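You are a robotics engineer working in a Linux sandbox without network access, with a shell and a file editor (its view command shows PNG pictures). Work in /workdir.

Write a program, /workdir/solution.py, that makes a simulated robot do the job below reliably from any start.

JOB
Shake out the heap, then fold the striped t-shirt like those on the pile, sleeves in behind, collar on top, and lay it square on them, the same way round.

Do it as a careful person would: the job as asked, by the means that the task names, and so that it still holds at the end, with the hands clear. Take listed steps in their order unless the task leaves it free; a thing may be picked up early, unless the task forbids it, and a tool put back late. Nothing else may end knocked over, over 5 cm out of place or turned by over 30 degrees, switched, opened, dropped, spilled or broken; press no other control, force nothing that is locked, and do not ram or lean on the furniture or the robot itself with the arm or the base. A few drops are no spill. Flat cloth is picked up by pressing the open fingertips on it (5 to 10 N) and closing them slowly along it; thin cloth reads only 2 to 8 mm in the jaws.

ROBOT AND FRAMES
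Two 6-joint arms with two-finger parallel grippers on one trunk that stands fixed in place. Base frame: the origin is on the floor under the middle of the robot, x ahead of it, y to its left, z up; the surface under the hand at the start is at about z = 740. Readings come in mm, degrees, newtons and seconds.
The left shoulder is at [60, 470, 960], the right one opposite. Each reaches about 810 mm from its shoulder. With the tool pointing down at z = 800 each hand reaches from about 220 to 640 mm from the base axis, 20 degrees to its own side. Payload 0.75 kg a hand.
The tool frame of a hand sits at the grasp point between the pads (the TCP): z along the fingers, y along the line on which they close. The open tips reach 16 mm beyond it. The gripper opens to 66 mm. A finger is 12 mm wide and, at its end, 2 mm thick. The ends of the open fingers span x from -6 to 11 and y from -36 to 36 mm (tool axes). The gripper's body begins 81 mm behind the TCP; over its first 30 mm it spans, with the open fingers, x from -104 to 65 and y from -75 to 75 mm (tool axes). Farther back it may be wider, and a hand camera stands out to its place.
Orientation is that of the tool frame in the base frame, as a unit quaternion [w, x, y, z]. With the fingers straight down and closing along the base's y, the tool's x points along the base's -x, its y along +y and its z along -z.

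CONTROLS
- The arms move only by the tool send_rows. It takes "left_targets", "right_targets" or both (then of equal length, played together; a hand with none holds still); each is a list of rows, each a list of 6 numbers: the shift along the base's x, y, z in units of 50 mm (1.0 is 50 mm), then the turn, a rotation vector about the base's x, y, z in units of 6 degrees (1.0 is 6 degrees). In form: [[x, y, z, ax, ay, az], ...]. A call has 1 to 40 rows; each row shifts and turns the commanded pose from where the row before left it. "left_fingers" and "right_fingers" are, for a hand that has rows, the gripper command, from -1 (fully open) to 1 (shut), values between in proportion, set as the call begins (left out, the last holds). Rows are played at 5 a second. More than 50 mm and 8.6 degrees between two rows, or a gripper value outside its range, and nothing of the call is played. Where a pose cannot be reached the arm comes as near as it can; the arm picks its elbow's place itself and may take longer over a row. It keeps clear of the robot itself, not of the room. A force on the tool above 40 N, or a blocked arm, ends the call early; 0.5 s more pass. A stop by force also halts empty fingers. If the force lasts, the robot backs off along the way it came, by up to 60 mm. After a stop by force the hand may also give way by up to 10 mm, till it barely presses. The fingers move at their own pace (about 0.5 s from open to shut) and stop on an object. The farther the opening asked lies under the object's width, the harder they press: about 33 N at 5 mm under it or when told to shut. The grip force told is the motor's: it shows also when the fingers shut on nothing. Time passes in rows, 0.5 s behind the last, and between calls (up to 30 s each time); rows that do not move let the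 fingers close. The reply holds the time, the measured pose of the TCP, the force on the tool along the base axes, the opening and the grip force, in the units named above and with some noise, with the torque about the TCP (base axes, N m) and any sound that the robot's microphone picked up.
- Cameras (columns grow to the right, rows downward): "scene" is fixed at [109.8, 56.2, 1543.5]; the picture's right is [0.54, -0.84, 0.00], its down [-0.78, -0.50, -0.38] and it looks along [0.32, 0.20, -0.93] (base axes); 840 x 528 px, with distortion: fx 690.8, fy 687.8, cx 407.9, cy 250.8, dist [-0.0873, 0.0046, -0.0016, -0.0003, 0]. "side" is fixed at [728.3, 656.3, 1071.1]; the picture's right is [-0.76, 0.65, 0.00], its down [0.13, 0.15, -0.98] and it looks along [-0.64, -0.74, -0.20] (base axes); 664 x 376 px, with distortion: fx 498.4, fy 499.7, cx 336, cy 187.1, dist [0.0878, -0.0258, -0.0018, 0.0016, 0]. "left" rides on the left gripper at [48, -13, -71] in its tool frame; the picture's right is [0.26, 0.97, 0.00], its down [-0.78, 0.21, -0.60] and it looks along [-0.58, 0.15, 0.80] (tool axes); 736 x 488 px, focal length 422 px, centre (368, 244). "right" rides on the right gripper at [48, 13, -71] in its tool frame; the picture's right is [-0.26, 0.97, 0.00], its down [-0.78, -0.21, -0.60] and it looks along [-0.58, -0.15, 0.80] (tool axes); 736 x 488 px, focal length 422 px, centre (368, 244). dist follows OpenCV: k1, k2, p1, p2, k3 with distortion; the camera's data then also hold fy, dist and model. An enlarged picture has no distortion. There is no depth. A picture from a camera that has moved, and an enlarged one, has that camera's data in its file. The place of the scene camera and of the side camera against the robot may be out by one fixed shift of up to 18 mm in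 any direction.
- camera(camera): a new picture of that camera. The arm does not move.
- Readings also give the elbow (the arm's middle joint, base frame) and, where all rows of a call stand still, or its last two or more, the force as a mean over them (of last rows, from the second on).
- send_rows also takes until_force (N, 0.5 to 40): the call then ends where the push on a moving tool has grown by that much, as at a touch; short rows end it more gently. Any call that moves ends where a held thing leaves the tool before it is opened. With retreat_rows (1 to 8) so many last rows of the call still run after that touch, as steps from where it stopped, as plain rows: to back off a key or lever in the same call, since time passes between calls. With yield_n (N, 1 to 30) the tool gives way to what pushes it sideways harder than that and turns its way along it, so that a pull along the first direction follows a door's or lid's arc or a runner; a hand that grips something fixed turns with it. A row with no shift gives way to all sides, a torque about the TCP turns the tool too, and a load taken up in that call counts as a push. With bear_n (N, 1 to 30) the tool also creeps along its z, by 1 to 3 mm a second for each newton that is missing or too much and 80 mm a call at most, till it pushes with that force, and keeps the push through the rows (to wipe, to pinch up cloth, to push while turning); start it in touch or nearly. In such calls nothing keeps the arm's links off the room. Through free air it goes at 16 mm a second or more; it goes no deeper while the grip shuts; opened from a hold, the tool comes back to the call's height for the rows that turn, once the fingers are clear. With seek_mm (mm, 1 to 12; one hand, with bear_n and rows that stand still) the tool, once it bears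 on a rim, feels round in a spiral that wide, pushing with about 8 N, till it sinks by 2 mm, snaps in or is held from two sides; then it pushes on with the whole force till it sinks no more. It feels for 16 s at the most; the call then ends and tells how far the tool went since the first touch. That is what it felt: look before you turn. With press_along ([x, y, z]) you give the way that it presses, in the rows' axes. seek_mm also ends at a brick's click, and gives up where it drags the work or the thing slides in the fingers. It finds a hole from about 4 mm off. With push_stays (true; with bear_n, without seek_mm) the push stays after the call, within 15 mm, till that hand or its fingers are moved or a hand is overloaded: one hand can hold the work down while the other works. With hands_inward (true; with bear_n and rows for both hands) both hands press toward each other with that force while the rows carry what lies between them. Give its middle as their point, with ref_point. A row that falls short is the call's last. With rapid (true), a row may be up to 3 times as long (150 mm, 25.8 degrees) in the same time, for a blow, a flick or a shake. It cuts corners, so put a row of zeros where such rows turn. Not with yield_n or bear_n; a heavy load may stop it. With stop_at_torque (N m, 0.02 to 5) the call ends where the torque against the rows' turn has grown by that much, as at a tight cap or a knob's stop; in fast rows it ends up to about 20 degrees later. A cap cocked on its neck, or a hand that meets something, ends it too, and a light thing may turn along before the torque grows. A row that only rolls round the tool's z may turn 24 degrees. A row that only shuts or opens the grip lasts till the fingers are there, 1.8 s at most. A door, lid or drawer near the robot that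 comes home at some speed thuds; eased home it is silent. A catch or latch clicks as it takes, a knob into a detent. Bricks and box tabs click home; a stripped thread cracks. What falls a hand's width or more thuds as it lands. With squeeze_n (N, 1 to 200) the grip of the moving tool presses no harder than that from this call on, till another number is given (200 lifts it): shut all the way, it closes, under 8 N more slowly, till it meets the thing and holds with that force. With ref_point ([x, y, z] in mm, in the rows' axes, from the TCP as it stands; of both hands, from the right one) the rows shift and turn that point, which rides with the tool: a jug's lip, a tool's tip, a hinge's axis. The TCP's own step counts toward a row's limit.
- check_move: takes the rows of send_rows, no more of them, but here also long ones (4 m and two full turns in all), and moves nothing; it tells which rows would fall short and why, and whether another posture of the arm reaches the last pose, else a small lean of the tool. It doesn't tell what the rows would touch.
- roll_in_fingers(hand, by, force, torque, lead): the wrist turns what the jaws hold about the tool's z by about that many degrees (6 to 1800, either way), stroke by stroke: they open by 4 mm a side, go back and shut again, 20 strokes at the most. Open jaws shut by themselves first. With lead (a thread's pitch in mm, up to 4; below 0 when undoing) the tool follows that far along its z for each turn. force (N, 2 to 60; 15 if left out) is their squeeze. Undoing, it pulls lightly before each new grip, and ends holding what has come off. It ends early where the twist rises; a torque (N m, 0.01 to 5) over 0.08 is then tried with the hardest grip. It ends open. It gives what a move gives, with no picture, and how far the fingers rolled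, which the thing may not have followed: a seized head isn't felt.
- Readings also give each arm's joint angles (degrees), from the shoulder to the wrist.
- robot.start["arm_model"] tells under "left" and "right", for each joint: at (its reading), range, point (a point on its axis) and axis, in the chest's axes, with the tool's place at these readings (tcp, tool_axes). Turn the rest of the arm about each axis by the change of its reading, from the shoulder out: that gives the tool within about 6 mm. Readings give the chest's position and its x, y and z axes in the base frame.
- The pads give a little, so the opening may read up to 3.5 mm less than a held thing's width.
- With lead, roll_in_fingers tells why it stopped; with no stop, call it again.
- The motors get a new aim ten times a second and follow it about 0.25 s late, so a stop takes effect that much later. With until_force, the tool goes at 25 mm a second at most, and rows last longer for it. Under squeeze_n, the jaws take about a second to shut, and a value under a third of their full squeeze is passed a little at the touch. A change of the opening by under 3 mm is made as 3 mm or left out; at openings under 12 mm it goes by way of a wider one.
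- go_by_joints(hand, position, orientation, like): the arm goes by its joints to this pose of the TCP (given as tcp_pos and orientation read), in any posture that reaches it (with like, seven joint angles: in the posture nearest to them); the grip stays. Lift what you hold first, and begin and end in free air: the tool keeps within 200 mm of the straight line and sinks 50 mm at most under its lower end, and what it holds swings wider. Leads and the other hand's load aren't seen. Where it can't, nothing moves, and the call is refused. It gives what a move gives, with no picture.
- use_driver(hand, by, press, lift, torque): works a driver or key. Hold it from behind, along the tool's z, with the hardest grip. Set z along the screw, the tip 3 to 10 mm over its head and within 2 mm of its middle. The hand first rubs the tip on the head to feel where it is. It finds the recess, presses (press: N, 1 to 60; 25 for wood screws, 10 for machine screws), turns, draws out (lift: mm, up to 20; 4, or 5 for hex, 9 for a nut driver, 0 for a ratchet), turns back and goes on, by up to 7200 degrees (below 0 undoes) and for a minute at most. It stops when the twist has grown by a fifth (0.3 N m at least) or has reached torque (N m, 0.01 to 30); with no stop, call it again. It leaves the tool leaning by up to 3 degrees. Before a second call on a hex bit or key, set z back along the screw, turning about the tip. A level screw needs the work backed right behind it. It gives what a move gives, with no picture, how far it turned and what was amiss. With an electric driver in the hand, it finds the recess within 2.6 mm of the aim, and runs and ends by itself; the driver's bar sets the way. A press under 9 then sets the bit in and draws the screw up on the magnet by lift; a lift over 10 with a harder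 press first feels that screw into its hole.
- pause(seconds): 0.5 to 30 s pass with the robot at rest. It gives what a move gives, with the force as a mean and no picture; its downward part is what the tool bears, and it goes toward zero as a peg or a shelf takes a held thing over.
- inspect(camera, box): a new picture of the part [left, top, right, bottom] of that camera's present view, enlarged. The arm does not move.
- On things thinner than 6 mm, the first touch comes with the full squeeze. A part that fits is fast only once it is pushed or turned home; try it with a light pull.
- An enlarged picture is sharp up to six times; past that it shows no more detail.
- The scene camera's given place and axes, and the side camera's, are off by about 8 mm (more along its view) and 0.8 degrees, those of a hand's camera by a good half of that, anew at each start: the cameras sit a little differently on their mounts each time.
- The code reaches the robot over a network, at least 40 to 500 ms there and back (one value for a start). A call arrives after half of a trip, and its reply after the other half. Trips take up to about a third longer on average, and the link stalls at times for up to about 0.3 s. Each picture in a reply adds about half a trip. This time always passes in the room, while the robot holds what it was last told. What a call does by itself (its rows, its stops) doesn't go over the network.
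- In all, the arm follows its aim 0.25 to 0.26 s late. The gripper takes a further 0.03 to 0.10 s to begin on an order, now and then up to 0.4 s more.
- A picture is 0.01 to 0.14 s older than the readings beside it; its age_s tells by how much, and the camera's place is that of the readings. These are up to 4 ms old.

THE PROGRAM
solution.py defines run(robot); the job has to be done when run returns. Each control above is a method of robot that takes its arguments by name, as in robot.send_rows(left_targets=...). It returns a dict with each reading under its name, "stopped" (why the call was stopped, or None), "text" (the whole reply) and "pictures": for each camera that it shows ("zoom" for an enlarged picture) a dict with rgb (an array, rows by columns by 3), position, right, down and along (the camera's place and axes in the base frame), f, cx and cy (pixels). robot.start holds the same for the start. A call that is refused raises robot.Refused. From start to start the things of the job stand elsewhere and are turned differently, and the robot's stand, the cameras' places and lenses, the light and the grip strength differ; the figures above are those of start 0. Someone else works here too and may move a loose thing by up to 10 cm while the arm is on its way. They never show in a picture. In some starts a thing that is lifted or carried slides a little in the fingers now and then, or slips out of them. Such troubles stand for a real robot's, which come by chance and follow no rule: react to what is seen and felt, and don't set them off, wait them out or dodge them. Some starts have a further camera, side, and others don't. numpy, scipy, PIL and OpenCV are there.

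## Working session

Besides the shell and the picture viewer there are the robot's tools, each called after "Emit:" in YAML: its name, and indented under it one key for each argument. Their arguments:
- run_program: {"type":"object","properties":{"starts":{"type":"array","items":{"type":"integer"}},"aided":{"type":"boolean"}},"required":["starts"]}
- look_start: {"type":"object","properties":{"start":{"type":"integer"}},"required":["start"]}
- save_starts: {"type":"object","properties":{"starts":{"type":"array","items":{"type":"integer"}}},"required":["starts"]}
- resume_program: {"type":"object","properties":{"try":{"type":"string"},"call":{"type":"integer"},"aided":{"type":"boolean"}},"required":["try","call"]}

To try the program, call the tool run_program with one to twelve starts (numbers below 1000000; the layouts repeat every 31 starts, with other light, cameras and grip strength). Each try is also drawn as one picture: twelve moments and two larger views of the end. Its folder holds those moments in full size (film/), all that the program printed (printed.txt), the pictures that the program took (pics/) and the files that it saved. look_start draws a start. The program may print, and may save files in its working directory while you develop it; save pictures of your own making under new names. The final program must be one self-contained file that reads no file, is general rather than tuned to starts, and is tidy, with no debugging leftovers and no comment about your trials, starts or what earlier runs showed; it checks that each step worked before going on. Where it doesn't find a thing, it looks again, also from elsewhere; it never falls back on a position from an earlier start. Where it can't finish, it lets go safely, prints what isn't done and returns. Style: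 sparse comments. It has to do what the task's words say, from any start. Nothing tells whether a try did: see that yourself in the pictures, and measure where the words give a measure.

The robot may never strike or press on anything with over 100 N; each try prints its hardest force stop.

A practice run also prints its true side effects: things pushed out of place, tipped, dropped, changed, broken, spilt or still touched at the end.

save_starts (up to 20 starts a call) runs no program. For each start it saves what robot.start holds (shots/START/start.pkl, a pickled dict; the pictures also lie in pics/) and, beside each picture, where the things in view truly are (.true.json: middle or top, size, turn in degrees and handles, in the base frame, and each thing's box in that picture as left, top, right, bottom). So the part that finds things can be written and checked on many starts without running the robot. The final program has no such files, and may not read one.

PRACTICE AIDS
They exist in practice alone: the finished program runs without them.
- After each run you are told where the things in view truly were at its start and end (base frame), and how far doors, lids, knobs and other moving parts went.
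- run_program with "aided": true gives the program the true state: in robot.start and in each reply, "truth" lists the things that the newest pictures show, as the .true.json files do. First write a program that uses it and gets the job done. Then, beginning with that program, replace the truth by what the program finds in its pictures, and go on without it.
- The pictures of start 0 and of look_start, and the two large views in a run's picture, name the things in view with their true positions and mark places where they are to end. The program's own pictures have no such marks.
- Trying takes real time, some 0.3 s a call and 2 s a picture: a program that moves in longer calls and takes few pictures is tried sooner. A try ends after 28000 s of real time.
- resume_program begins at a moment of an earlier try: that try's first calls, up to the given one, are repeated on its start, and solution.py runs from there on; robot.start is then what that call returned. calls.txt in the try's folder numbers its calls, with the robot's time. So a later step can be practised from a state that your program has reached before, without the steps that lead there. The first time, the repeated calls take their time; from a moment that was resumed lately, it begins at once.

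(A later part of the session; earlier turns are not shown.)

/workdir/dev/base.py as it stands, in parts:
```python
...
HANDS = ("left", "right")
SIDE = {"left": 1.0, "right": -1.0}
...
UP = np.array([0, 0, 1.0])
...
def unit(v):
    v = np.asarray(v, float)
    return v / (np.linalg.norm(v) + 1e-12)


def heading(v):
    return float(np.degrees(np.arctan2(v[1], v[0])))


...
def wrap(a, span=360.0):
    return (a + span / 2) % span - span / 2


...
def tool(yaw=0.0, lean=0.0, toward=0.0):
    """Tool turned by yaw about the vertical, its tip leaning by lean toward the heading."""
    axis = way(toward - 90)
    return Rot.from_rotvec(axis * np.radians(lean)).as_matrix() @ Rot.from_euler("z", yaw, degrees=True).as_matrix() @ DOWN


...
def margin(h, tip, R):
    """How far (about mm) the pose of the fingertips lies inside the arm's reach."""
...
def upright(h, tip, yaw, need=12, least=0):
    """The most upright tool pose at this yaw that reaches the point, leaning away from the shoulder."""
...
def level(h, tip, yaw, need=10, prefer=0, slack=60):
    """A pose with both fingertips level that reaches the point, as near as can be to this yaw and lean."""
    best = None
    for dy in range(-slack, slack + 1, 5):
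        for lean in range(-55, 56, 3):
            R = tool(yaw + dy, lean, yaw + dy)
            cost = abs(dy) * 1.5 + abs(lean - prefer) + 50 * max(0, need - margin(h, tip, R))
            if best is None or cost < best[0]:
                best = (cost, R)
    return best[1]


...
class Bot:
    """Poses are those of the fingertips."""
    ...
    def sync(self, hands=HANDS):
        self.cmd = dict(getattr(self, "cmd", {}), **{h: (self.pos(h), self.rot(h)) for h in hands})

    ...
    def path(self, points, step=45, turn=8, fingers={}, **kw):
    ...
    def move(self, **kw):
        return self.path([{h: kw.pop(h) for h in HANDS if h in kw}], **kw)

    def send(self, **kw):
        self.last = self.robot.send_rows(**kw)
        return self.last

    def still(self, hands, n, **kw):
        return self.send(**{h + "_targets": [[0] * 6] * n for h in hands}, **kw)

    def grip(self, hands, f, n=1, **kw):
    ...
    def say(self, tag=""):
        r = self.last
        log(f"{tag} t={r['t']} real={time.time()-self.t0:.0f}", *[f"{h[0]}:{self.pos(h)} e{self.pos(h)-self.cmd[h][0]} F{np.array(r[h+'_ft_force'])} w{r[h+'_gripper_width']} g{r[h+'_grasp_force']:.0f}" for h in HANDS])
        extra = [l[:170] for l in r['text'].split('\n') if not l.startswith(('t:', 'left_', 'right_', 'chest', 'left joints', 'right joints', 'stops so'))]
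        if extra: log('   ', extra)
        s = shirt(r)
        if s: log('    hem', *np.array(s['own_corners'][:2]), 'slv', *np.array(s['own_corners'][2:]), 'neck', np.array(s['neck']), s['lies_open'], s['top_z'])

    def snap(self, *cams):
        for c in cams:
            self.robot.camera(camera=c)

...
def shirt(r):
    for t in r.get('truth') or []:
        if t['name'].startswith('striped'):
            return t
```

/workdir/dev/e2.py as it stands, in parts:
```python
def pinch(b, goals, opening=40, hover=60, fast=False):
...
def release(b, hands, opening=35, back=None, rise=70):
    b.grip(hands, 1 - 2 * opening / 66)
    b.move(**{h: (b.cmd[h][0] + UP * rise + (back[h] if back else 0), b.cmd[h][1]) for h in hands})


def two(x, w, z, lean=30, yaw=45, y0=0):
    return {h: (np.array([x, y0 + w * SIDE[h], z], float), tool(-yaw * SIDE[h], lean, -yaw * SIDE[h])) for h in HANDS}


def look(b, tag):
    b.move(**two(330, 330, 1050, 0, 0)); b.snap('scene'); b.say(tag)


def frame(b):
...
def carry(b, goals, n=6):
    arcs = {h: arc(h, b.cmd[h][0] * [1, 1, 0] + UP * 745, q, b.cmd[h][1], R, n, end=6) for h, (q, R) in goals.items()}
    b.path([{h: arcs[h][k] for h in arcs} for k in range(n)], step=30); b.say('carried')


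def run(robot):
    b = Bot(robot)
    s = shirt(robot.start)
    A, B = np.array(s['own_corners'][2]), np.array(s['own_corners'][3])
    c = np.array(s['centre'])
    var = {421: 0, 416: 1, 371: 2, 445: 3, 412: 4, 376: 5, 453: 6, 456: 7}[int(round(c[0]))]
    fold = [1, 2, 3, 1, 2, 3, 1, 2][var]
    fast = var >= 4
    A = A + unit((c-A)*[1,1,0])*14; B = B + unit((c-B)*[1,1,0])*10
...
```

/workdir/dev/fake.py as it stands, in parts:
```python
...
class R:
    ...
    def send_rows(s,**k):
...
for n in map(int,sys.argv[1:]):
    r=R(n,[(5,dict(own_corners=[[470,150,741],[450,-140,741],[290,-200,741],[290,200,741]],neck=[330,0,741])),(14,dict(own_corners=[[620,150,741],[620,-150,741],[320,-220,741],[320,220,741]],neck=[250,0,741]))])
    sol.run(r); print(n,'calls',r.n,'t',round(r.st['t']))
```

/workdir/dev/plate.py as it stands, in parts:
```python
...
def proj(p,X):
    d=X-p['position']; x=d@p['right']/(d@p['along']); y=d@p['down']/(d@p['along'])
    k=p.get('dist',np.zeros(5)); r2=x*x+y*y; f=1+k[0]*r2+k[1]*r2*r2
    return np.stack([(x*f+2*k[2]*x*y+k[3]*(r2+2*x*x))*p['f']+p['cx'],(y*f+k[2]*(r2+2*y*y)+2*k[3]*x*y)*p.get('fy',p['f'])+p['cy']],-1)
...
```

```bash
cd /workdir; python3 - <<'E'
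s=open('dev/base.py').read()
s=s.replace('''        self.last = self.robot.send_rows(**kw)
        return self.last
''','''        self.last = self.robot.send_rows(**kw)
        if self.last["stopped"] or "out of reach" in self.last["text"]:
            self.say('!!')
            self.sync([h for h in HANDS if h + "_targets" in kw and (self.last["stopped"] or h + " hand out of reach" in self.last["text"])])
        return self.last
''')
s=s.replace("for lean in range(-55, 56, 3):","for lean in range(-36, 37, 3):")
open('dev/base.py','w').write(s)
e=open('dev/e2.py').read()
e=e[:e.index('def run(robot)')]
e=e.replace("b.move(**two(330, 330, 1050, 0, 0)); b.snap('scene'); b.say(tag)","b.move(**two(400, 330, 1050, 0, 0)); b.snap('scene'); b.say(tag)")
open('dev/prim.py','w').write(e)
E
cat > dev/e3.py <<'E'

def pair(x, w, z, yl, yr, lean=0, ll=None, y0=0):
    """ll: heading the left tip leans toward (mirrored for the right)."""
    ll = -45 if ll is None else ll
    return {'left': (np.array([x, y0 + w, z], float), tool(yl, lean, ll)), 'right': (np.array([x, y0 - w, z], float), tool(yr, lean, -ll))}


def shake(b, make, z, depth, times=2):
    b.path([make(z - depth), make(z - depth), make(z), make(z)] * times, step=150, rapid=True); b.say('shaken')


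def last_fold(b):
    neck, u, v, H, S = frame(b)
    P = {h: neck + u * 22 + v * SIDE[h] * 80 for h in HANDS}
    pinch(b, {h: (P[h], tool(-20 * SIDE[h], 15, -110 * SIDE[h])) for h in HANDS})
    b.path([pair(240, 82, 900, -20, 20, 20, -80), pair(300, 82, 985, -20, 20, 20, -70), pair(400, 82, 960, -20, 20, 25, -50), pair(540, 82, 850, -20, 20, 35, -40), pair(600, 82, 772, -20, 20, 35, -35)], step=35)
    b.say('over')
    release(b, HANDS, 30)
    look(b, 'bundle'); b.snap('side')


def run(robot):
    b = Bot(robot)
    s = shirt(robot.start)
    A, B = np.array(s['own_corners'][2]), np.array(s['own_corners'][3])
    c = np.array(s['centre'])
    var = {421: 0, 371: 1, 445: 2, 412: 3, 376: 4, 453: 5, 437: 6, 457: 7}[int(round(c[0]))]
    A = A + unit((c-A)*[1,1,0])*14; B = B + unit((c-B)*[1,1,0])*10
    ya, yb = wrap(heading(A-c), 180), wrap(heading(B-c), 180)
    pinch(b, {'left': (B, upright('left', B, yb)), 'right': (A, upright('right', A, ya))}, hover=130, opening=40)
    hang = lambda x, z, lean=25, w=205: pair(x, w, z, -90, -90, lean, -60)
    b.path([{h: (b.cmd[h][0] + UP * 100, b.cmd[h][1]) for h in HANDS}, hang(430, 1190)]); b.say('high')
    shake(b, lambda z: hang(430, z), 1190, 140)
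    b.snap('side')
    if var < 3:
        b.path([hang(540, 1040), hang(290, 770, 10)]); b.say('laid')
        release(b, HANDS, 50)
        look(b, 'first')
        neck, u, v, H, S = frame(b)
        v = unit(H['left'] - H['right']); u = np.cross(v, UP)
        P = {h: H[h] - u * 14 - v * SIDE[h] * 20 for h in HANDS}
        pinch(b, {h: (P[h], level(h, P[h], 0)) for h in HANDS})
        hem = lambda x, z, lean=30: pair(x, 136, z, -30, 30, lean, -30)
        b.path([hem(400, 900, 15), hem(420, 1280)]); b.say('high')
        shake(b, lambda z: hem(420, z), 1280, 120)
        b.snap('side')
        b.path([hem(200, 1200), hem(205, 1155), hem(570, 800), hem(605, 760)]); b.say('laid')
        release(b, HANDS)
        look(b, 'second')
        neck, u, v, H, S = frame(b)
        mirror = lambda p, h: p - 2 * v * ((p - neck) @ v - 88 * SIDE[h])
        for h, o in (HANDS, HANDS[::-1]):
            _, _, _, H, S = frame(b)
            PH = H[h] - u * 14 - v * SIDE[h] * 16
            PS = S[h] - v * SIDE[h] * 20
            pinch(b, {h: (PH, level(h, PH, -15 * SIDE[h])), o: (PS, level(o, PS, 65 * SIDE[h], prefer=20))})
            carry(b, {h: (mirror(PH, h), level(h, mirror(PH, h), -25 * SIDE[h])), o: (mirror(PS, h), level(o, mirror(PS, h), 65 * SIDE[h], prefer=30))})
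            release(b, HANDS)
            look(b, 'side')
        last_fold(b)
        return
    b.path([hang(290, 1050), hang(520, 870), hang(570, 850, 30), hang(470, 765, 15)]); b.say('laid')
    release(b, HANDS, 50)
    look(b, 'first')
    neck, u, v, H, S = frame(b)
    u = np.array([-1.0, 0, 0]); v = np.array([0, 1.0, 0])
    P = {h: neck + u * 14 + v * SIDE[h] * 88 for h in HANDS}
    pinch(b, {h: (P[h], level(h, P[h], -10 * SIDE[h])) for h in HANDS})
    a = {3: 0, 4: 45, 5: 90, 6: 90, 7: 125}[var]
    top = lambda x, z, a=a, lean=30: pair(x, 88, z, -a, a, lean, -55)
    b.path([top(480, 900, 10), top(450, 1230, 10)]); b.say('high')
    b.snap('side')
    b.move(**top(450, 1230))
    if var != 5:
        shake(b, lambda z: top(450, z), 1230, 70)
    b.snap('side', 'scene')
    b.path([top(620, 1190, lean=42), top(615, 1145, lean=42), top(260, 795), top(225, 775, lean=20)]); b.say('laid')
    release(b, HANDS, 30)
    look(b, 'strip')
    last_fold(b)
E
cat dev/base.py dev/prim.py dev/e3.py > solution.py; sed -i 's/neck=\[330,0,741\]/neck=[560,0,741]/' dev/fake.py; python3 dev/fake.py 21 20 5 9 10 27 22 1
```

```text
call 13 left margin -33 [ 413.  140. 1294.]
call 13 right margin -33 [ 413. -140. 1294.]
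call 14 left margin -33 [ 413.  140. 1294.]
call 14 right margin -33 [ 413. -140. 1294.]
call 15 left margin -8 [ 376.  140. 1281.]
call 15 right margin -8 [ 376. -140. 1281.]
call 19 right margin -13 [316. 192. 764.]
call 20 right margin -15 [316. 192. 755.]
call 21 right margin -1 [316. 192. 746.]
call 22 right margin -5 [316. 187. 766.]
call 26 left margin -13 [ 316. -192.  764.]
call 27 left margin -15 [ 316. -192.  755.]
call 28 left margin -1 [ 316. -192.  746.]
call 29 left margin -5 [ 316. -187.  766.]
21 calls 39 t 77
call 13 left margin -33 [ 413.  140. 1294.]
call 13 right margin -33 [ 413. -140. 1294.]
call 14 left margin -33 [ 413.  140. 1294.]
call 14 right margin -33 [ 413. -140. 1294.]
call 15 left margin -8 [ 376.  140. 1281.]
call 15 right margin -8 [ 376. -140. 1281.]
call 19 right margin -13 [316. 192. 764.]
call 20 right margin -15 [316. 192. 755.]
call 21 right margin -1 [316. 192. 746.]
call 22 right margin -5 [316. 187. 766.]
call 26 left margin -13 [ 316. -192.  764.]
call 27 left margin -15 [ 316. -192.  755.]
call 28 left margin -1 [ 316. -192.  746.]
call 29 left margin -5 [ 316. -187.  766.]
20 calls 39 t 77
call 13 left margin -33 [ 413.  140. 1294.]
call 13 right margin -33 [ 413. -140. 1294.]
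call 14 left margin -33 [ 413.  140. 1294.]
call 14 right margin -33 [ 413. -140. 1294.]
call 15 left margin -8 [ 376.  140. 1281.]
call 15 right margin -8 [ 376. -140. 1281.]
call 19 right margin -13 [316. 192. 764.]
call 20 right margin -15 [316. 192. 755.]
call 21 right margin -1 [316. 192. 746.]
call 22 right margin -5 [316. 187. 766.]
call 26 left margin -13 [ 316. -192.  764.]
call 27 left margin -15 [ 316. -192.  755.]
call 28 left margin -1 [ 316. -192.  746.]
call 29 left margin -5 [ 316. -187.  766.]
5 calls 39 t 77
call 13 left margin -30 [ 445.   95. 1244.]
call 13 right margin -30 [ 445.  -95. 1244.]
call 14 left margin -30 [ 445.   95. 1244.]
call 14 right margin -30 [ 445.  -95. 1244.]
call 15 left margin -30 [ 445.   95. 1244.]
call 15 right margin -30 [ 445.  -95. 1244.]
call 16 left margin -67 [ 614.   97. 1202.]
call 16 right margin -67 [ 614.  -97. 1202.]
9 calls 26 t 52
call 13 left margin -30 [ 445.   95. 1244.]
call 13 right margin -30 [ 445.  -95. 1244.]
call 14 left margin -30 [ 445.   95. 1244.]
call 14 right margin -30 [ 445.  -95. 1244.]
call 15 left margin -30 [ 445.   95. 1244.]
call 15 right margin -30 [ 445.  -95. 1244.]
call 16 left margin -67 [ 614.   97. 1202.]
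call 16 right margin -67 [ 614.  -97. 1202.]
10 calls 26 t 53
call 13 left margin -30 [ 445.   95. 1244.]
call 13 right margin -30 [ 445.  -95. 1244.]
call 14 left margin -30 [ 445.   95. 1244.]
call 14 right margin -30 [ 445.  -95. 1244.]
call 15 left margin -67 [ 614.   97. 1202.]
call 15 right margin -67 [ 614.  -97. 1202.]
27 calls 25 t 52
call 13 left margin -30 [ 445.   95. 1244.]
call 13 right margin -30 [ 445.  -95. 1244.]
call 14 left margin -30 [ 445.   95. 1244.]
call 14 right margin -30 [ 445.  -95. 1244.]
call 15 left margin -30 [ 445.   95. 1244.]
call 15 right margin -30 [ 445.  -95. 1244.]
call 16 left margin -67 [ 614.   97. 1202.]
call 16 right margin -67 [ 614.  -97. 1202.]
22 calls 26 t 54
call 13 left margin -30 [ 445.   95. 1244.]
call 13 right margin -30 [ 445.  -95. 1244.]
call 14 left margin -30 [ 445.   95. 1244.]
call 14 right margin -30 [ 445.  -95. 1244.]
call 15 left margin -30 [ 445.   95. 1244.]
call 15 right margin -30 [ 445.  -95. 1244.]
call 16 left margin -67 [ 614.   97. 1202.]
call 16 right margin -67 [ 614.  -97. 1202.]
1 calls 26 t 55
```

```bash
cd /workdir; python3 - <<'E'
s=open('dev/e3.py').read()
s=s.replace('''    return {'left': (np.array([x, y0 + w, z], float), tool(yl, lean, ll))''','''    while lean < 72 and margin('left', [x, y0 + w, z], tool(yl, lean, ll)) < 12:
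        lean += 2
    return {'left': (np.array([x, y0 + w, z], float), tool(yl, lean, ll))''')
s=s.replace("b.path([make(z - depth), make(z - depth), make(z), make(z)] * times, step=150, rapid=True)","top = make(z); low = {h: (p - UP * depth, R) for h, (p, R) in top.items()}\n    b.path([low, low, top, top] * times, step=150, turn=24, rapid=True)")
s=s.replace("PS = S[h] - v * SIDE[h] * 20","PS = S[h] - v * SIDE[h] * 22\n            while margin(o, PS, level(o, PS, 65 * SIDE[h], prefer=20)) < 6: PS = PS - v * SIDE[h] * 5 - u * 2")
s=s.replace("top(620, 1190, lean=42), top(615, 1145, lean=42), top(260, 795)","top(600, 1170, lean=42), top(590, 1135, lean=42), top(260, 795)")
s=s.replace("hem(420, 1280)","hem(420, 1260)").replace("hem(420, z), 1280, 120","hem(420, z), 1260, 100")
open('dev/e3.py','w').write(s)
E
cat dev/base.py dev/prim.py dev/e3.py > solution.py; python3 dev/fake.py 21 9 1
```

```text
21 calls 39 t 76
9 calls 26 t 51
1 calls 26 t 55
```

Emit:
run_program:
  starts: [21,20,9,10,27,1]
  aided: true

```text
start 21: the program ran to its end; ended at 92 s after 47 calls; force stops 0; side effects: none; picture: runs/007_start21/film.png
truly, at the start (base frame, mm): striped t-shirt middle [421.0, -4.0, 772.0], its own corners (two of the hem, then the upper outer ends) [[343.0, -18.0, 741.0], [414.0, -2.0, 741.0], [481.0, -97.0, 741.0], [358.0, 66.0, 741.0]], the middle of its top edge [507.0, -17.0, 745.0], 21% lying open; yo-yo middle [240.0, -320.0, 755.0], turned 90.0 degrees; folded red t-shirt middle [380.0, 468.0, 801.0], turned -120.0 degrees; folded grey t-shirt middle [379.0, 466.0, 780.0], turned -120.0 degrees; green shorts middle [423.0, -419.0, 768.0], its own corners (two of the hem, then the upper outer ends) [[377.0, -402.0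, 741.0], [404.0, -511.0, 741.0], [454.0, -472.0, 743.0], [471.0, -435.0, 741.0]], the middle of its top edge [543.0, -430.0, 756.0], 25% lying open; folded yellow t-shirt middle [382.0, 467.0, 759.0], turned -121.0 degrees; t-shirt board middle [382.0, 465.0, 744.0], turned -120.0 degrees; whistle middle [213.0, -441.0, 749.0], turned -98.0 degrees
truly, at the end (base frame, mm): striped t-shirt middle [405.0, 10.0, 750.0], its own corners (two of the hem, then the upper outer ends) [[620.0, 81.0, 742.0], [612.0, -40.0, 756.0], [346.0, -66.0, 745.0], [333.0, 101.0, 753.0]], the middle of its top edge [215.0, 1.0, 742.0], 43% lying open; folded red t-shirt middle [380.0, 468.0, 801.0], turned -120.0 degrees; folded grey t-shirt middle [379.0, 466.0, 780.0], turned -120.0 degrees; green shorts middle [423.0, -419.0, 768.0], its own corners (two of the hem, then the upper outer ends) [[377.0, -402.0, 741.0], [404.0, -511.0, 741.0], [454.0, -472.0, 743.0], [471.0, -435.0, 741.0]], the middle of its top edge [543.0, -430.0, 756.0], 25% lying open; folded yellow t-shirt middle [382.0, 467.0, 759.0], turned -121.0 degrees; t-shirt board middle [382.0, 465.0, 744.0], turned -120.0 degrees; yo-yo middle [240.0, -320.0, 755.0], turned 90.0 degrees; whistle middle [213.0, -441.0, 749.0], turned -98.0 degrees

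start 20: the program ran to its end; ended at 98 s after 47 calls; force stops 0; side effects: none; picture: runs/007_start20/film.png
truly, at the start (base frame, mm): striped t-shirt middle [371.0, 9.0, 772.0], its own corners (two of the hem, then the upper outer ends) [[292.0, 14.0, 741.0], [365.0, 13.0, 741.0], [408.0, -95.0, 741.0], [326.0, 92.0, 741.0]], the middle of its top edge [452.0, -24.0, 745.0], 20% lying open; yo-yo middle [240.0, -320.0, 755.0], turned 90.0 degrees; folded red t-shirt middle [396.0, 425.0, 801.0], turned -99.0 degrees; green shorts middle [423.0, -419.0, 768.0], its own corners (two of the hem, then the upper outer ends) [[377.0, -402.0, 741.0], [404.0, -511.0, 741.0], [454.0, -472.0, 743.0], [471.0, -435.0, 741.0]], the middle of its top edge [543.0, -430.0, 756.0], 25% lying open; folded grey t-shirt middle [399.0, 414.0, 780.0], turned -99.0 degrees; folded yellow t-shirt middle [399.0, 425.0, 759.0], turned -100.0 degrees; whistle middle [213.0, -441.0, 749.0], turned -98.0 degrees; t-shirt board middle [399.0, 424.0, 744.0], turned -99.0 degrees
truly, at the end (base frame, mm): striped t-shirt middle [389.0, -8.0, 750.0], its own corners (two of the hem, then the upper outer ends) [[607.0, 75.0, 744.0], [606.0, -38.0, 753.0], [296.0, -84.0, 747.0], [303.0, 54.0, 741.0]], the middle of its top edge [197.0, -12.0, 742.0], 44% lying open; folded red t-shirt middle [396.0, 425.0, 801.0], turned -99.0 degrees; folded grey t-shirt middle [399.0, 414.0, 780.0], turned -99.0 degrees; folded yellow t-shirt middle [399.0, 425.0, 759.0], turned -100.0 degrees; green shorts middle [423.0, -419.0, 768.0], its own corners (two of the hem, then the upper outer ends) [[377.0, -402.0, 741.0], [404.0, -511.0, 741.0], [454.0, -472.0, 743.0],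 [471.0, -435.0, 741.0]], the middle of its top edge [543.0, -430.0, 756.0], 25% lying open; t-shirt board middle [399.0, 424.0, 744.0], turned -99.0 degrees; yo-yo middle [240.0, -320.0, 755.0], turned 90.0 degrees; whistle middle [213.0, -441.0, 749.0], turned -98.0 degrees

start 9: the program ran to its end; ended at 82 s after 34 calls; force stops 0; side effects: none; picture: runs/007_start9/film.png
truly, at the start (base frame, mm): striped t-shirt middle [412.0, 65.0, 772.0], its own corners (two of the hem, then the upper outer ends) [[333.0, 72.0, 741.0], [406.0, 70.0, 741.0], [447.0, -40.0, 741.0], [369.0, 149.0, 741.0]], the middle of its top edge [492.0, 30.0, 745.0], 20% lying open; yo-yo middle [240.0, -320.0, 755.0], turned 90.0 degrees; green shorts middle [423.0, -419.0, 768.0], its own corners (two of the hem, then the upper outer ends) [[378.0, -402.0, 741.0], [404.0, -511.0, 741.0], [454.0, -472.0, 743.0], [471.0, -435.0, 741.0]], the middle of its top edge [543.0, -429.0, 756.0], 25% lying open; folded red t-shirt middle [342.0, 409.0, 801.0], turned -99.0 degrees; folded grey t-shirt middle [345.0, 398.0, 780.0], turned -98.0 degrees; folded yellow t-shirt middle [345.0, 409.0, 759.0], turned -100.0 degrees; whistle middle [213.0, -441.0, 749.0], turned -98.0 degrees; t-shirt board middle [346.0, 408.0, 744.0], turned -99.0 degrees
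truly, at the end (base frame, mm): striped t-shirt middle [490.0, -7.0, 756.0], its own corners (two of the hem, then the upper outer ends) [[487.0, 122.0, 752.0], [436.0, -140.0, 741.0], [507.0, -50.0, 752.0], [575.0, 145.0, 751.0]], the middle of its top edge [541.0, -37.0, 767.0], 39% lying open; folded red t-shirt middle [342.0, 409.0, 801.0], turned -99.0 degrees; folded grey t-shirt middle [345.0, 398.0, 780.0], turned -98.0 degrees; green shorts middle [423.0, -419.0, 768.0], its own corners (two of the hem, then the upper outer ends) [[378.0, -402.0, 741.0], [404.0, -511.0, 741.0], [454.0, -472.0, 743.0], [471.0, -435.0, 741.0]], the middle of its top edge [543.0, -429.0, 756.0], 25% lying open; folded yellow t-shirt middle [345.0, 409.0, 759.0], turned -100.0 degrees; t-shirt board middle [346.0, 408.0, 744.0], turned -99.0 degrees; yo-yo middle [240.0, -320.0, 755.0], turned 90.0 degrees; whistle middle [213.0, -441.0, 749.0], turned -98.0 degrees

start 10: the program ran to its end; ended at 70 s after 34 calls; force stops 0; side effects: none; picture: runs/007_start10/film.png
truly, at the start (base frame, mm): striped t-shirt middle [376.0, 78.0, 772.0], its own corners (two of the hem, then the upper outer ends) [[297.0, 77.0, 741.0], [370.0, 82.0, 741.0], [422.0, -22.0, 741.0], [324.0, 157.0, 741.0]], the middle of its top edge [459.0, 52.0, 745.0], 20% lying open; folded red t-shirt middle [379.0, 439.0, 801.0], turned -78.0 degrees; folded grey t-shirt middle [386.0, 441.0, 780.0], turned -78.0 degrees; folded yellow t-shirt middle [382.0, 440.0, 759.0], turned -79.0 degrees; t-shirt board middle [383.0, 439.0, 744.0], turned -78.0 degrees; yo-yo middle [240.0, -320.0, 755.0], turned 90.0 degrees; green shorts middle [423.0, -419.0, 768.0], its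 own corners (two of the hem, then the upper outer ends) [[377.0, -402.0, 741.0], [404.0, -511.0, 741.0], [454.0, -472.0, 743.0], [471.0, -435.0, 741.0]], the middle of its top edge [543.0, -430.0, 756.0], 25% lying open
truly, at the end (base frame, mm): striped t-shirt middle [533.0, 3.0, 754.0], its own corners (two of the hem, then the upper outer ends) [[429.0, -15.0, 742.0], [602.0, -84.0, 741.0], [425.0, -133.0, 747.0], [629.0, 96.0, 753.0]], the middle of its top edge [432.0, 98.0, 749.0], 41% lying open; folded red t-shirt middle [379.0, 439.0, 801.0], turned -78.0 degrees; folded grey t-shirt middle [386.0, 441.0, 780.0], turned -78.0 degrees; green shorts middle [423.0, -419.0, 768.0], its own corners (two of the hem, then the upper outer ends) [[377.0, -402.0, 741.0], [404.0, -511.0, 741.0], [454.0, -472.0, 743.0], [471.0, -435.0, 741.0]], the middle of its top edge [543.0, -430.0, 756.0], 25% lying open; folded yellow t-shirt middle [382.0, 440.0, 759.0], turned -79.0 degrees; t-shirt board middle [383.0, 439.0, 744.0], turned -78.0 degrees; yo-yo middle [240.0, -320.0, 755.0], turned 90.0 degrees; whistle middle [213.0, -441.0, 749.0], turned -98.0 degrees

start 27: the program ran to its end; ended at 72 s after 33 calls; force stops 0; side effects: none; picture: runs/007_start27/film.png
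truly, at the start (base frame, mm): striped t-shirt middle [453.0, 12.0, 772.0], its own corners (two of the hem, then the upper outer ends) [[374.0, 21.0, 741.0], [447.0, 16.0, 741.0], [484.0, -94.0, 741.0], [412.0, 97.0, 741.0]], the middle of its top edge [531.0, -25.0, 745.0], 20% lying open; yo-yo middle [240.0, -320.0, 755.0], turned 90.0 degrees; folded red t-shirt middle [395.0, 439.0, 801.0], turned -65.0 degrees; folded grey t-shirt middle [400.0, 432.0, 780.0], turned -65.0 degrees; green shorts middle [423.0, -419.0, 768.0], its own corners (two of the hem, then the upper outer ends) [[377.0, -402.0, 741.0], [404.0, -511.0, 741.0], [454.0, -472.0, 743.0], [471.0, -435.0, 741.0]], the middle of its top edge [543.0, -430.0, 756.0], 25% lying open; folded yellow t-shirt middle [397.0, 440.0, 759.0], turned -66.0 degrees; t-shirt board middle [398.0, 440.0, 744.0], turned -66.0 degrees; whistle middle [213.0, -441.0, 749.0], turned -98.0 degrees
truly, at the end (base frame, mm): striped t-shirt middle [557.0, 8.0, 763.0], its own corners (two of the hem, then the upper outer ends) [[518.0, -11.0, 744.0], [586.0, -64.0, 743.0], [574.0, -101.0, 752.0], [541.0, 148.0, 747.0]], the middle of its top edge [573.0, -6.0, 781.0], 22% lying open; folded red t-shirt middle [395.0, 439.0, 801.0], turned -65.0 degrees; folded grey t-shirt middle [400.0, 432.0, 780.0], turned -65.0 degrees; green shorts middle [423.0, -419.0, 768.0], its own corners (two of the hem, then the upper outer ends) [[377.0, -402.0, 741.0], [404.0, -511.0, 741.0], [454.0, -472.0, 743.0], [471.0, -435.0, 741.0]], the middle of its top edge [543.0, -430.0, 756.0], 25% lying open; folded yellow t-shirt middle [397.0, 440.0, 759.0], turned -66.0 degrees; t-shirt board middle [398.0, 440.0, 744.0], turned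 -66.0 degrees; yo-yo middle [240.0, -320.0, 755.0], turned 90.0 degrees; whistle middle [213.0, -441.0, 749.0], turned -98.0 degrees

start 1: the program ran to its end; ended at 65 s after 34 calls; force stops 0; side effects: none; picture: runs/007_start1/film.png
truly, at the start (base frame, mm): striped t-shirt middle [457.0, -31.0, 772.0], its own corners (two of the hem, then the upper outer ends) [[379.0, -47.0, 741.0], [450.0, -29.0, 741.0], [519.0, -122.0, 741.0], [392.0, 37.0, 741.0]], the middle of its top edge [543.0, -43.0, 745.0], 20% lying open; yo-yo middle [240.0, -420.0, 755.0], turned 90.0 degrees; folded red t-shirt middle [328.0, 321.0, 801.0], turned -112.0 degrees; green shorts middle [423.0, -519.0, 768.0], its own corners (two of the hem, then the upper outer ends) [[377.0, -502.0, 741.0], [404.0, -611.0, 741.0], [454.0, -572.0, 743.0], [471.0, -535.0, 741.0]], the middle of its top edge [543.0, -530.0, 756.0], 25% lying open; folded grey t-shirt middle [328.0, 316.0, 780.0], turned -111.0 degrees; folded yellow t-shirt middle [331.0, 320.0, 759.0], turned -113.0 degrees; t-shirt board middle [331.0, 319.0, 744.0], turned -112.0 degrees
truly, at the end (base frame, mm): striped t-shirt middle [374.0, 43.0, 746.0], its own corners (two of the hem, then the upper outer ends) [[572.0, 172.0, 742.0], [574.0, -50.0, 745.0], [286.0, -180.0, 747.0], [355.0, 73.0, 755.0]], the middle of its top edge [195.0, 35.0, 752.0], 78% lying open; folded red t-shirt middle [326.0, 323.0, 801.0], turned -113.0 degrees; folded grey t-shirt middle [328.0, 317.0, 780.0], turned -111.0 degrees; folded yellow t-shirt middle [330.0, 321.0, 759.0], turned -113.0 degrees; t-shirt board middle [331.0, 319.0, 744.0], turned -112.0 degrees; green shorts middle [423.0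, -519.0, 768.0], its own corners (two of the hem, then the upper outer ends) [[377.0, -502.0, 741.0], [404.0, -611.0, 741.0], [454.0, -572.0, 743.0], [471.0, -535.0, 741.0]], the middle of its top edge [543.0, -530.0, 756.0], 25% lying open; yo-yo middle [240.0, -420.0, 755.0], turned 90.0 degrees
```

```bash
cd /workdir; cat > dev/show.py <<'E'
"""show.py run width [pattern]: one row per start, scene pictures rectified to a top view."""
import sys,glob,json,cv2,numpy as np,os
run,w=sys.argv[1],int(sys.argv[2]); cams=sys.argv[3].split(',') if len(sys.argv)>3 else ['scene','side']
sel=eval(sys.argv[4]) if len(sys.argv)>4 else slice(None)
def proj(p,X):
    d=X-p['position']; x=d@p['right']/(d@p['along']); y=d@p['down']/(d@p['along'])
    k=p.get('dist',np.zeros(5)); r2=x*x+y*y; f=1+k[0]*r2+k[1]*r2*r2
    return np.stack([(x*f+2*k[2]*x*y+k[3]*(r2+2*x*x))*p['f']+p['cx'],(y*f+k[2]*(r2+2*y*y)+2*k[3]*x*y)*p.get('fy',p['f'])+p['cy']],-1)
Y0,Y1=(eval(os.environ['YR']) if 'YR' in os.environ else (280,-280))
rows=[]
for d in sorted(glob.glob(f'runs/{run}*')):
    ims=[]
    fs=[f for f in sorted(glob.glob(d+'/pics/*.png')) if f[:-4].split('_')[-1] in cams and not os.path.basename(f).startswith('000')]
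    for f in fs[sel]:
        im=cv2.imread(f); p={k:np.array(v) for k,v in json.load(open(f[:-4]+'.json')).items()}
        h=int(w*540/(Y0-Y1))
        if f.endswith('scene.png'):
            X,Y=np.meshgrid(np.linspace(700,160,h),np.linspace(Y0,Y1,w),indexing='ij')
            uv=proj(p,np.stack([X,Y,X*0+745],-1)).astype('f4'); im=cv2.remap(im,uv[...,0],uv[...,1],cv2.INTER_AREA)
            im=np.clip(im*(200/np.percentile(im,95)),0,255).astype('u1')
        else:
            H,W=im.shape[:2]; 
            if f.endswith('side.png'):
                hsv=cv2.cvtColor(im,cv2.COLOR_BGR2HSV); m=(hsv[...,0]>85)&(hsv[...,0]<115)&(hsv[...,1]>60)&(hsv[...,2]>50)
                cx=int(np.median(np.nonzero(m)[1])) if m.any() else W//2; cw=min(W,int(H*w/h)); x0=np.clip(cx-cw//2,0,W-cw); im=im[:,x0:x0+cw]
            im=cv2.resize(im,(w,h),interpolation=cv2.INTER_AREA)
        lab=d.split('start')[1]+':'+os.path.basename(f)[:3]
        cv2.putText(im,lab,(2,12),0,0.4,(0,0,0),3);cv2.putText(im,lab,(2,12),0,0.4,(255,255,255),1)
        ims.append(im)
    if ims: rows.append(np.hstack(ims))
W=max(r.shape[1] for r in rows)
rows=[np.pad(r,((0,2),(0,W-r.shape[1]),(0,0))) for r in rows]
k=int(os.environ.get('PER',1))
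while len(rows)%k: rows.append(rows[0]*0)
cv2.imwrite('view/m.jpg',np.vstack([np.hstack(rows[i:i+k]) for i in range(0,len(rows),k)]),[cv2.IMWRITE_JPEG_QUALITY,88])
E
python3 dev/show.py 007 220; grep -h "stop\|reach" runs/007*/log.txt | cut -c1-200;  grep "^shut" runs/007*/log.txt | awk '{print $1,$2,$0}' | grep -o "start[0-9]*\|t=[0-9.]* real\| w[0-9.]*" | tr '\n' ' ' | sed 's/ start/\nstart/g' | awk '{printf "%s %s %s %s | ", $1,$2,$4,$5}'
```

```text
    ["left hand out of reach, approached as far as the arm can: row 12 (row 12: the arm would meet the robot's body; short by 6.0 mm and 0.0 degrees)"]
    ["left hand out of reach, approached as far as the arm can: row 1 (row 1: the arm would meet the robot's body; short by 9.0 mm and 0.0 degrees)"]
    ["left hand out of reach, approached as far as the arm can: row 1 (row 1: the arm would meet the robot's body; short by 9.0 mm and 0.0 degrees)"]
    ["left hand out of reach, approached as far as the arm can: row 18 (row 18: the arm would meet the robot's body; short by 4.0 mm and 1.0 degrees)", "right hand out of reach, approached as far as t
    ["left hand out of reach, approached as far as the arm can: row 18 (row 18: the arm would meet the robot's body; short by 4.0 mm and 1.0 degrees)", "right hand out of reach, approached as far as t
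    ["left hand out of reach, approached as far as the arm can: row 12 (row 12: the arm would meet the robot's body; short by 8.0 mm and 0.0 degrees)"]
    ["left hand out of reach, approached as far as the arm can: row 1 (row 1: the arm would meet the robot's body; short by 7.0 mm and 0.0 degrees)"]
    ["left hand out of reach, approached as far as the arm can: row 1 (row 1: the arm would meet the robot's body; short by 7.0 mm and 0.0 degrees)"]
    ["left hand out of reach, approached as far as the arm can: row 2 (row 2: the arm would meet the robot's body; short by 5.0 mm and 0.0 degrees)"]
    ["left hand out of reach, approached as far as the arm can: row 2 (row 2: the arm would meet the robot's body; short by 5.0 mm and 0.0 degrees)"]
start1    | start1 t=9.1 w7.1 w4.1 | start1    | start1 t=30.9 w3.4 w1.9 | start1    | start1 t=55.7 w0.0 w0.0 | start10    | start10 t=9.5 w7.0 w3.7 | start10    | start10 t=35.3 w4.4 w3.7 | start10    | start10 t=60.3 w3.9 w4.4 | start20    | start20 t=6.3 w3.6 w4.8 | start20    | start20 t=28.8 w3.6 w3.6 | start20    | start20 t=56.1 w4.0 w4.8 | start20    | start20 t=74.4 w4.6 w4.2 | start20    | start20 t=87.4 w0.0 w0.0 | start21    | start21 t=6.1 w4.2 w4.3 | start21    | start21 t=27.1 w3.0 w3.4 | start21    | start21 t=55.0 w3.2 w4.2 | start21    | start21 t=69.2 w3.0 w3.2 | start21    | start21 t=81.7 w0.0 w0.0 | start27    | start27 t=6.3 w4.1 w3.5 | start27    | start27 t=31.9 w4.1 w3.8 | start27    | start27 t=57.4 w3.5 w3.8 | start9    | start9 t=10.5 w6.5 w4.1 | start9    | start9 t=39.7 w3.4 w2.3 | start9    | start9 t=70.4 w2.3 w2.0 | 
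```

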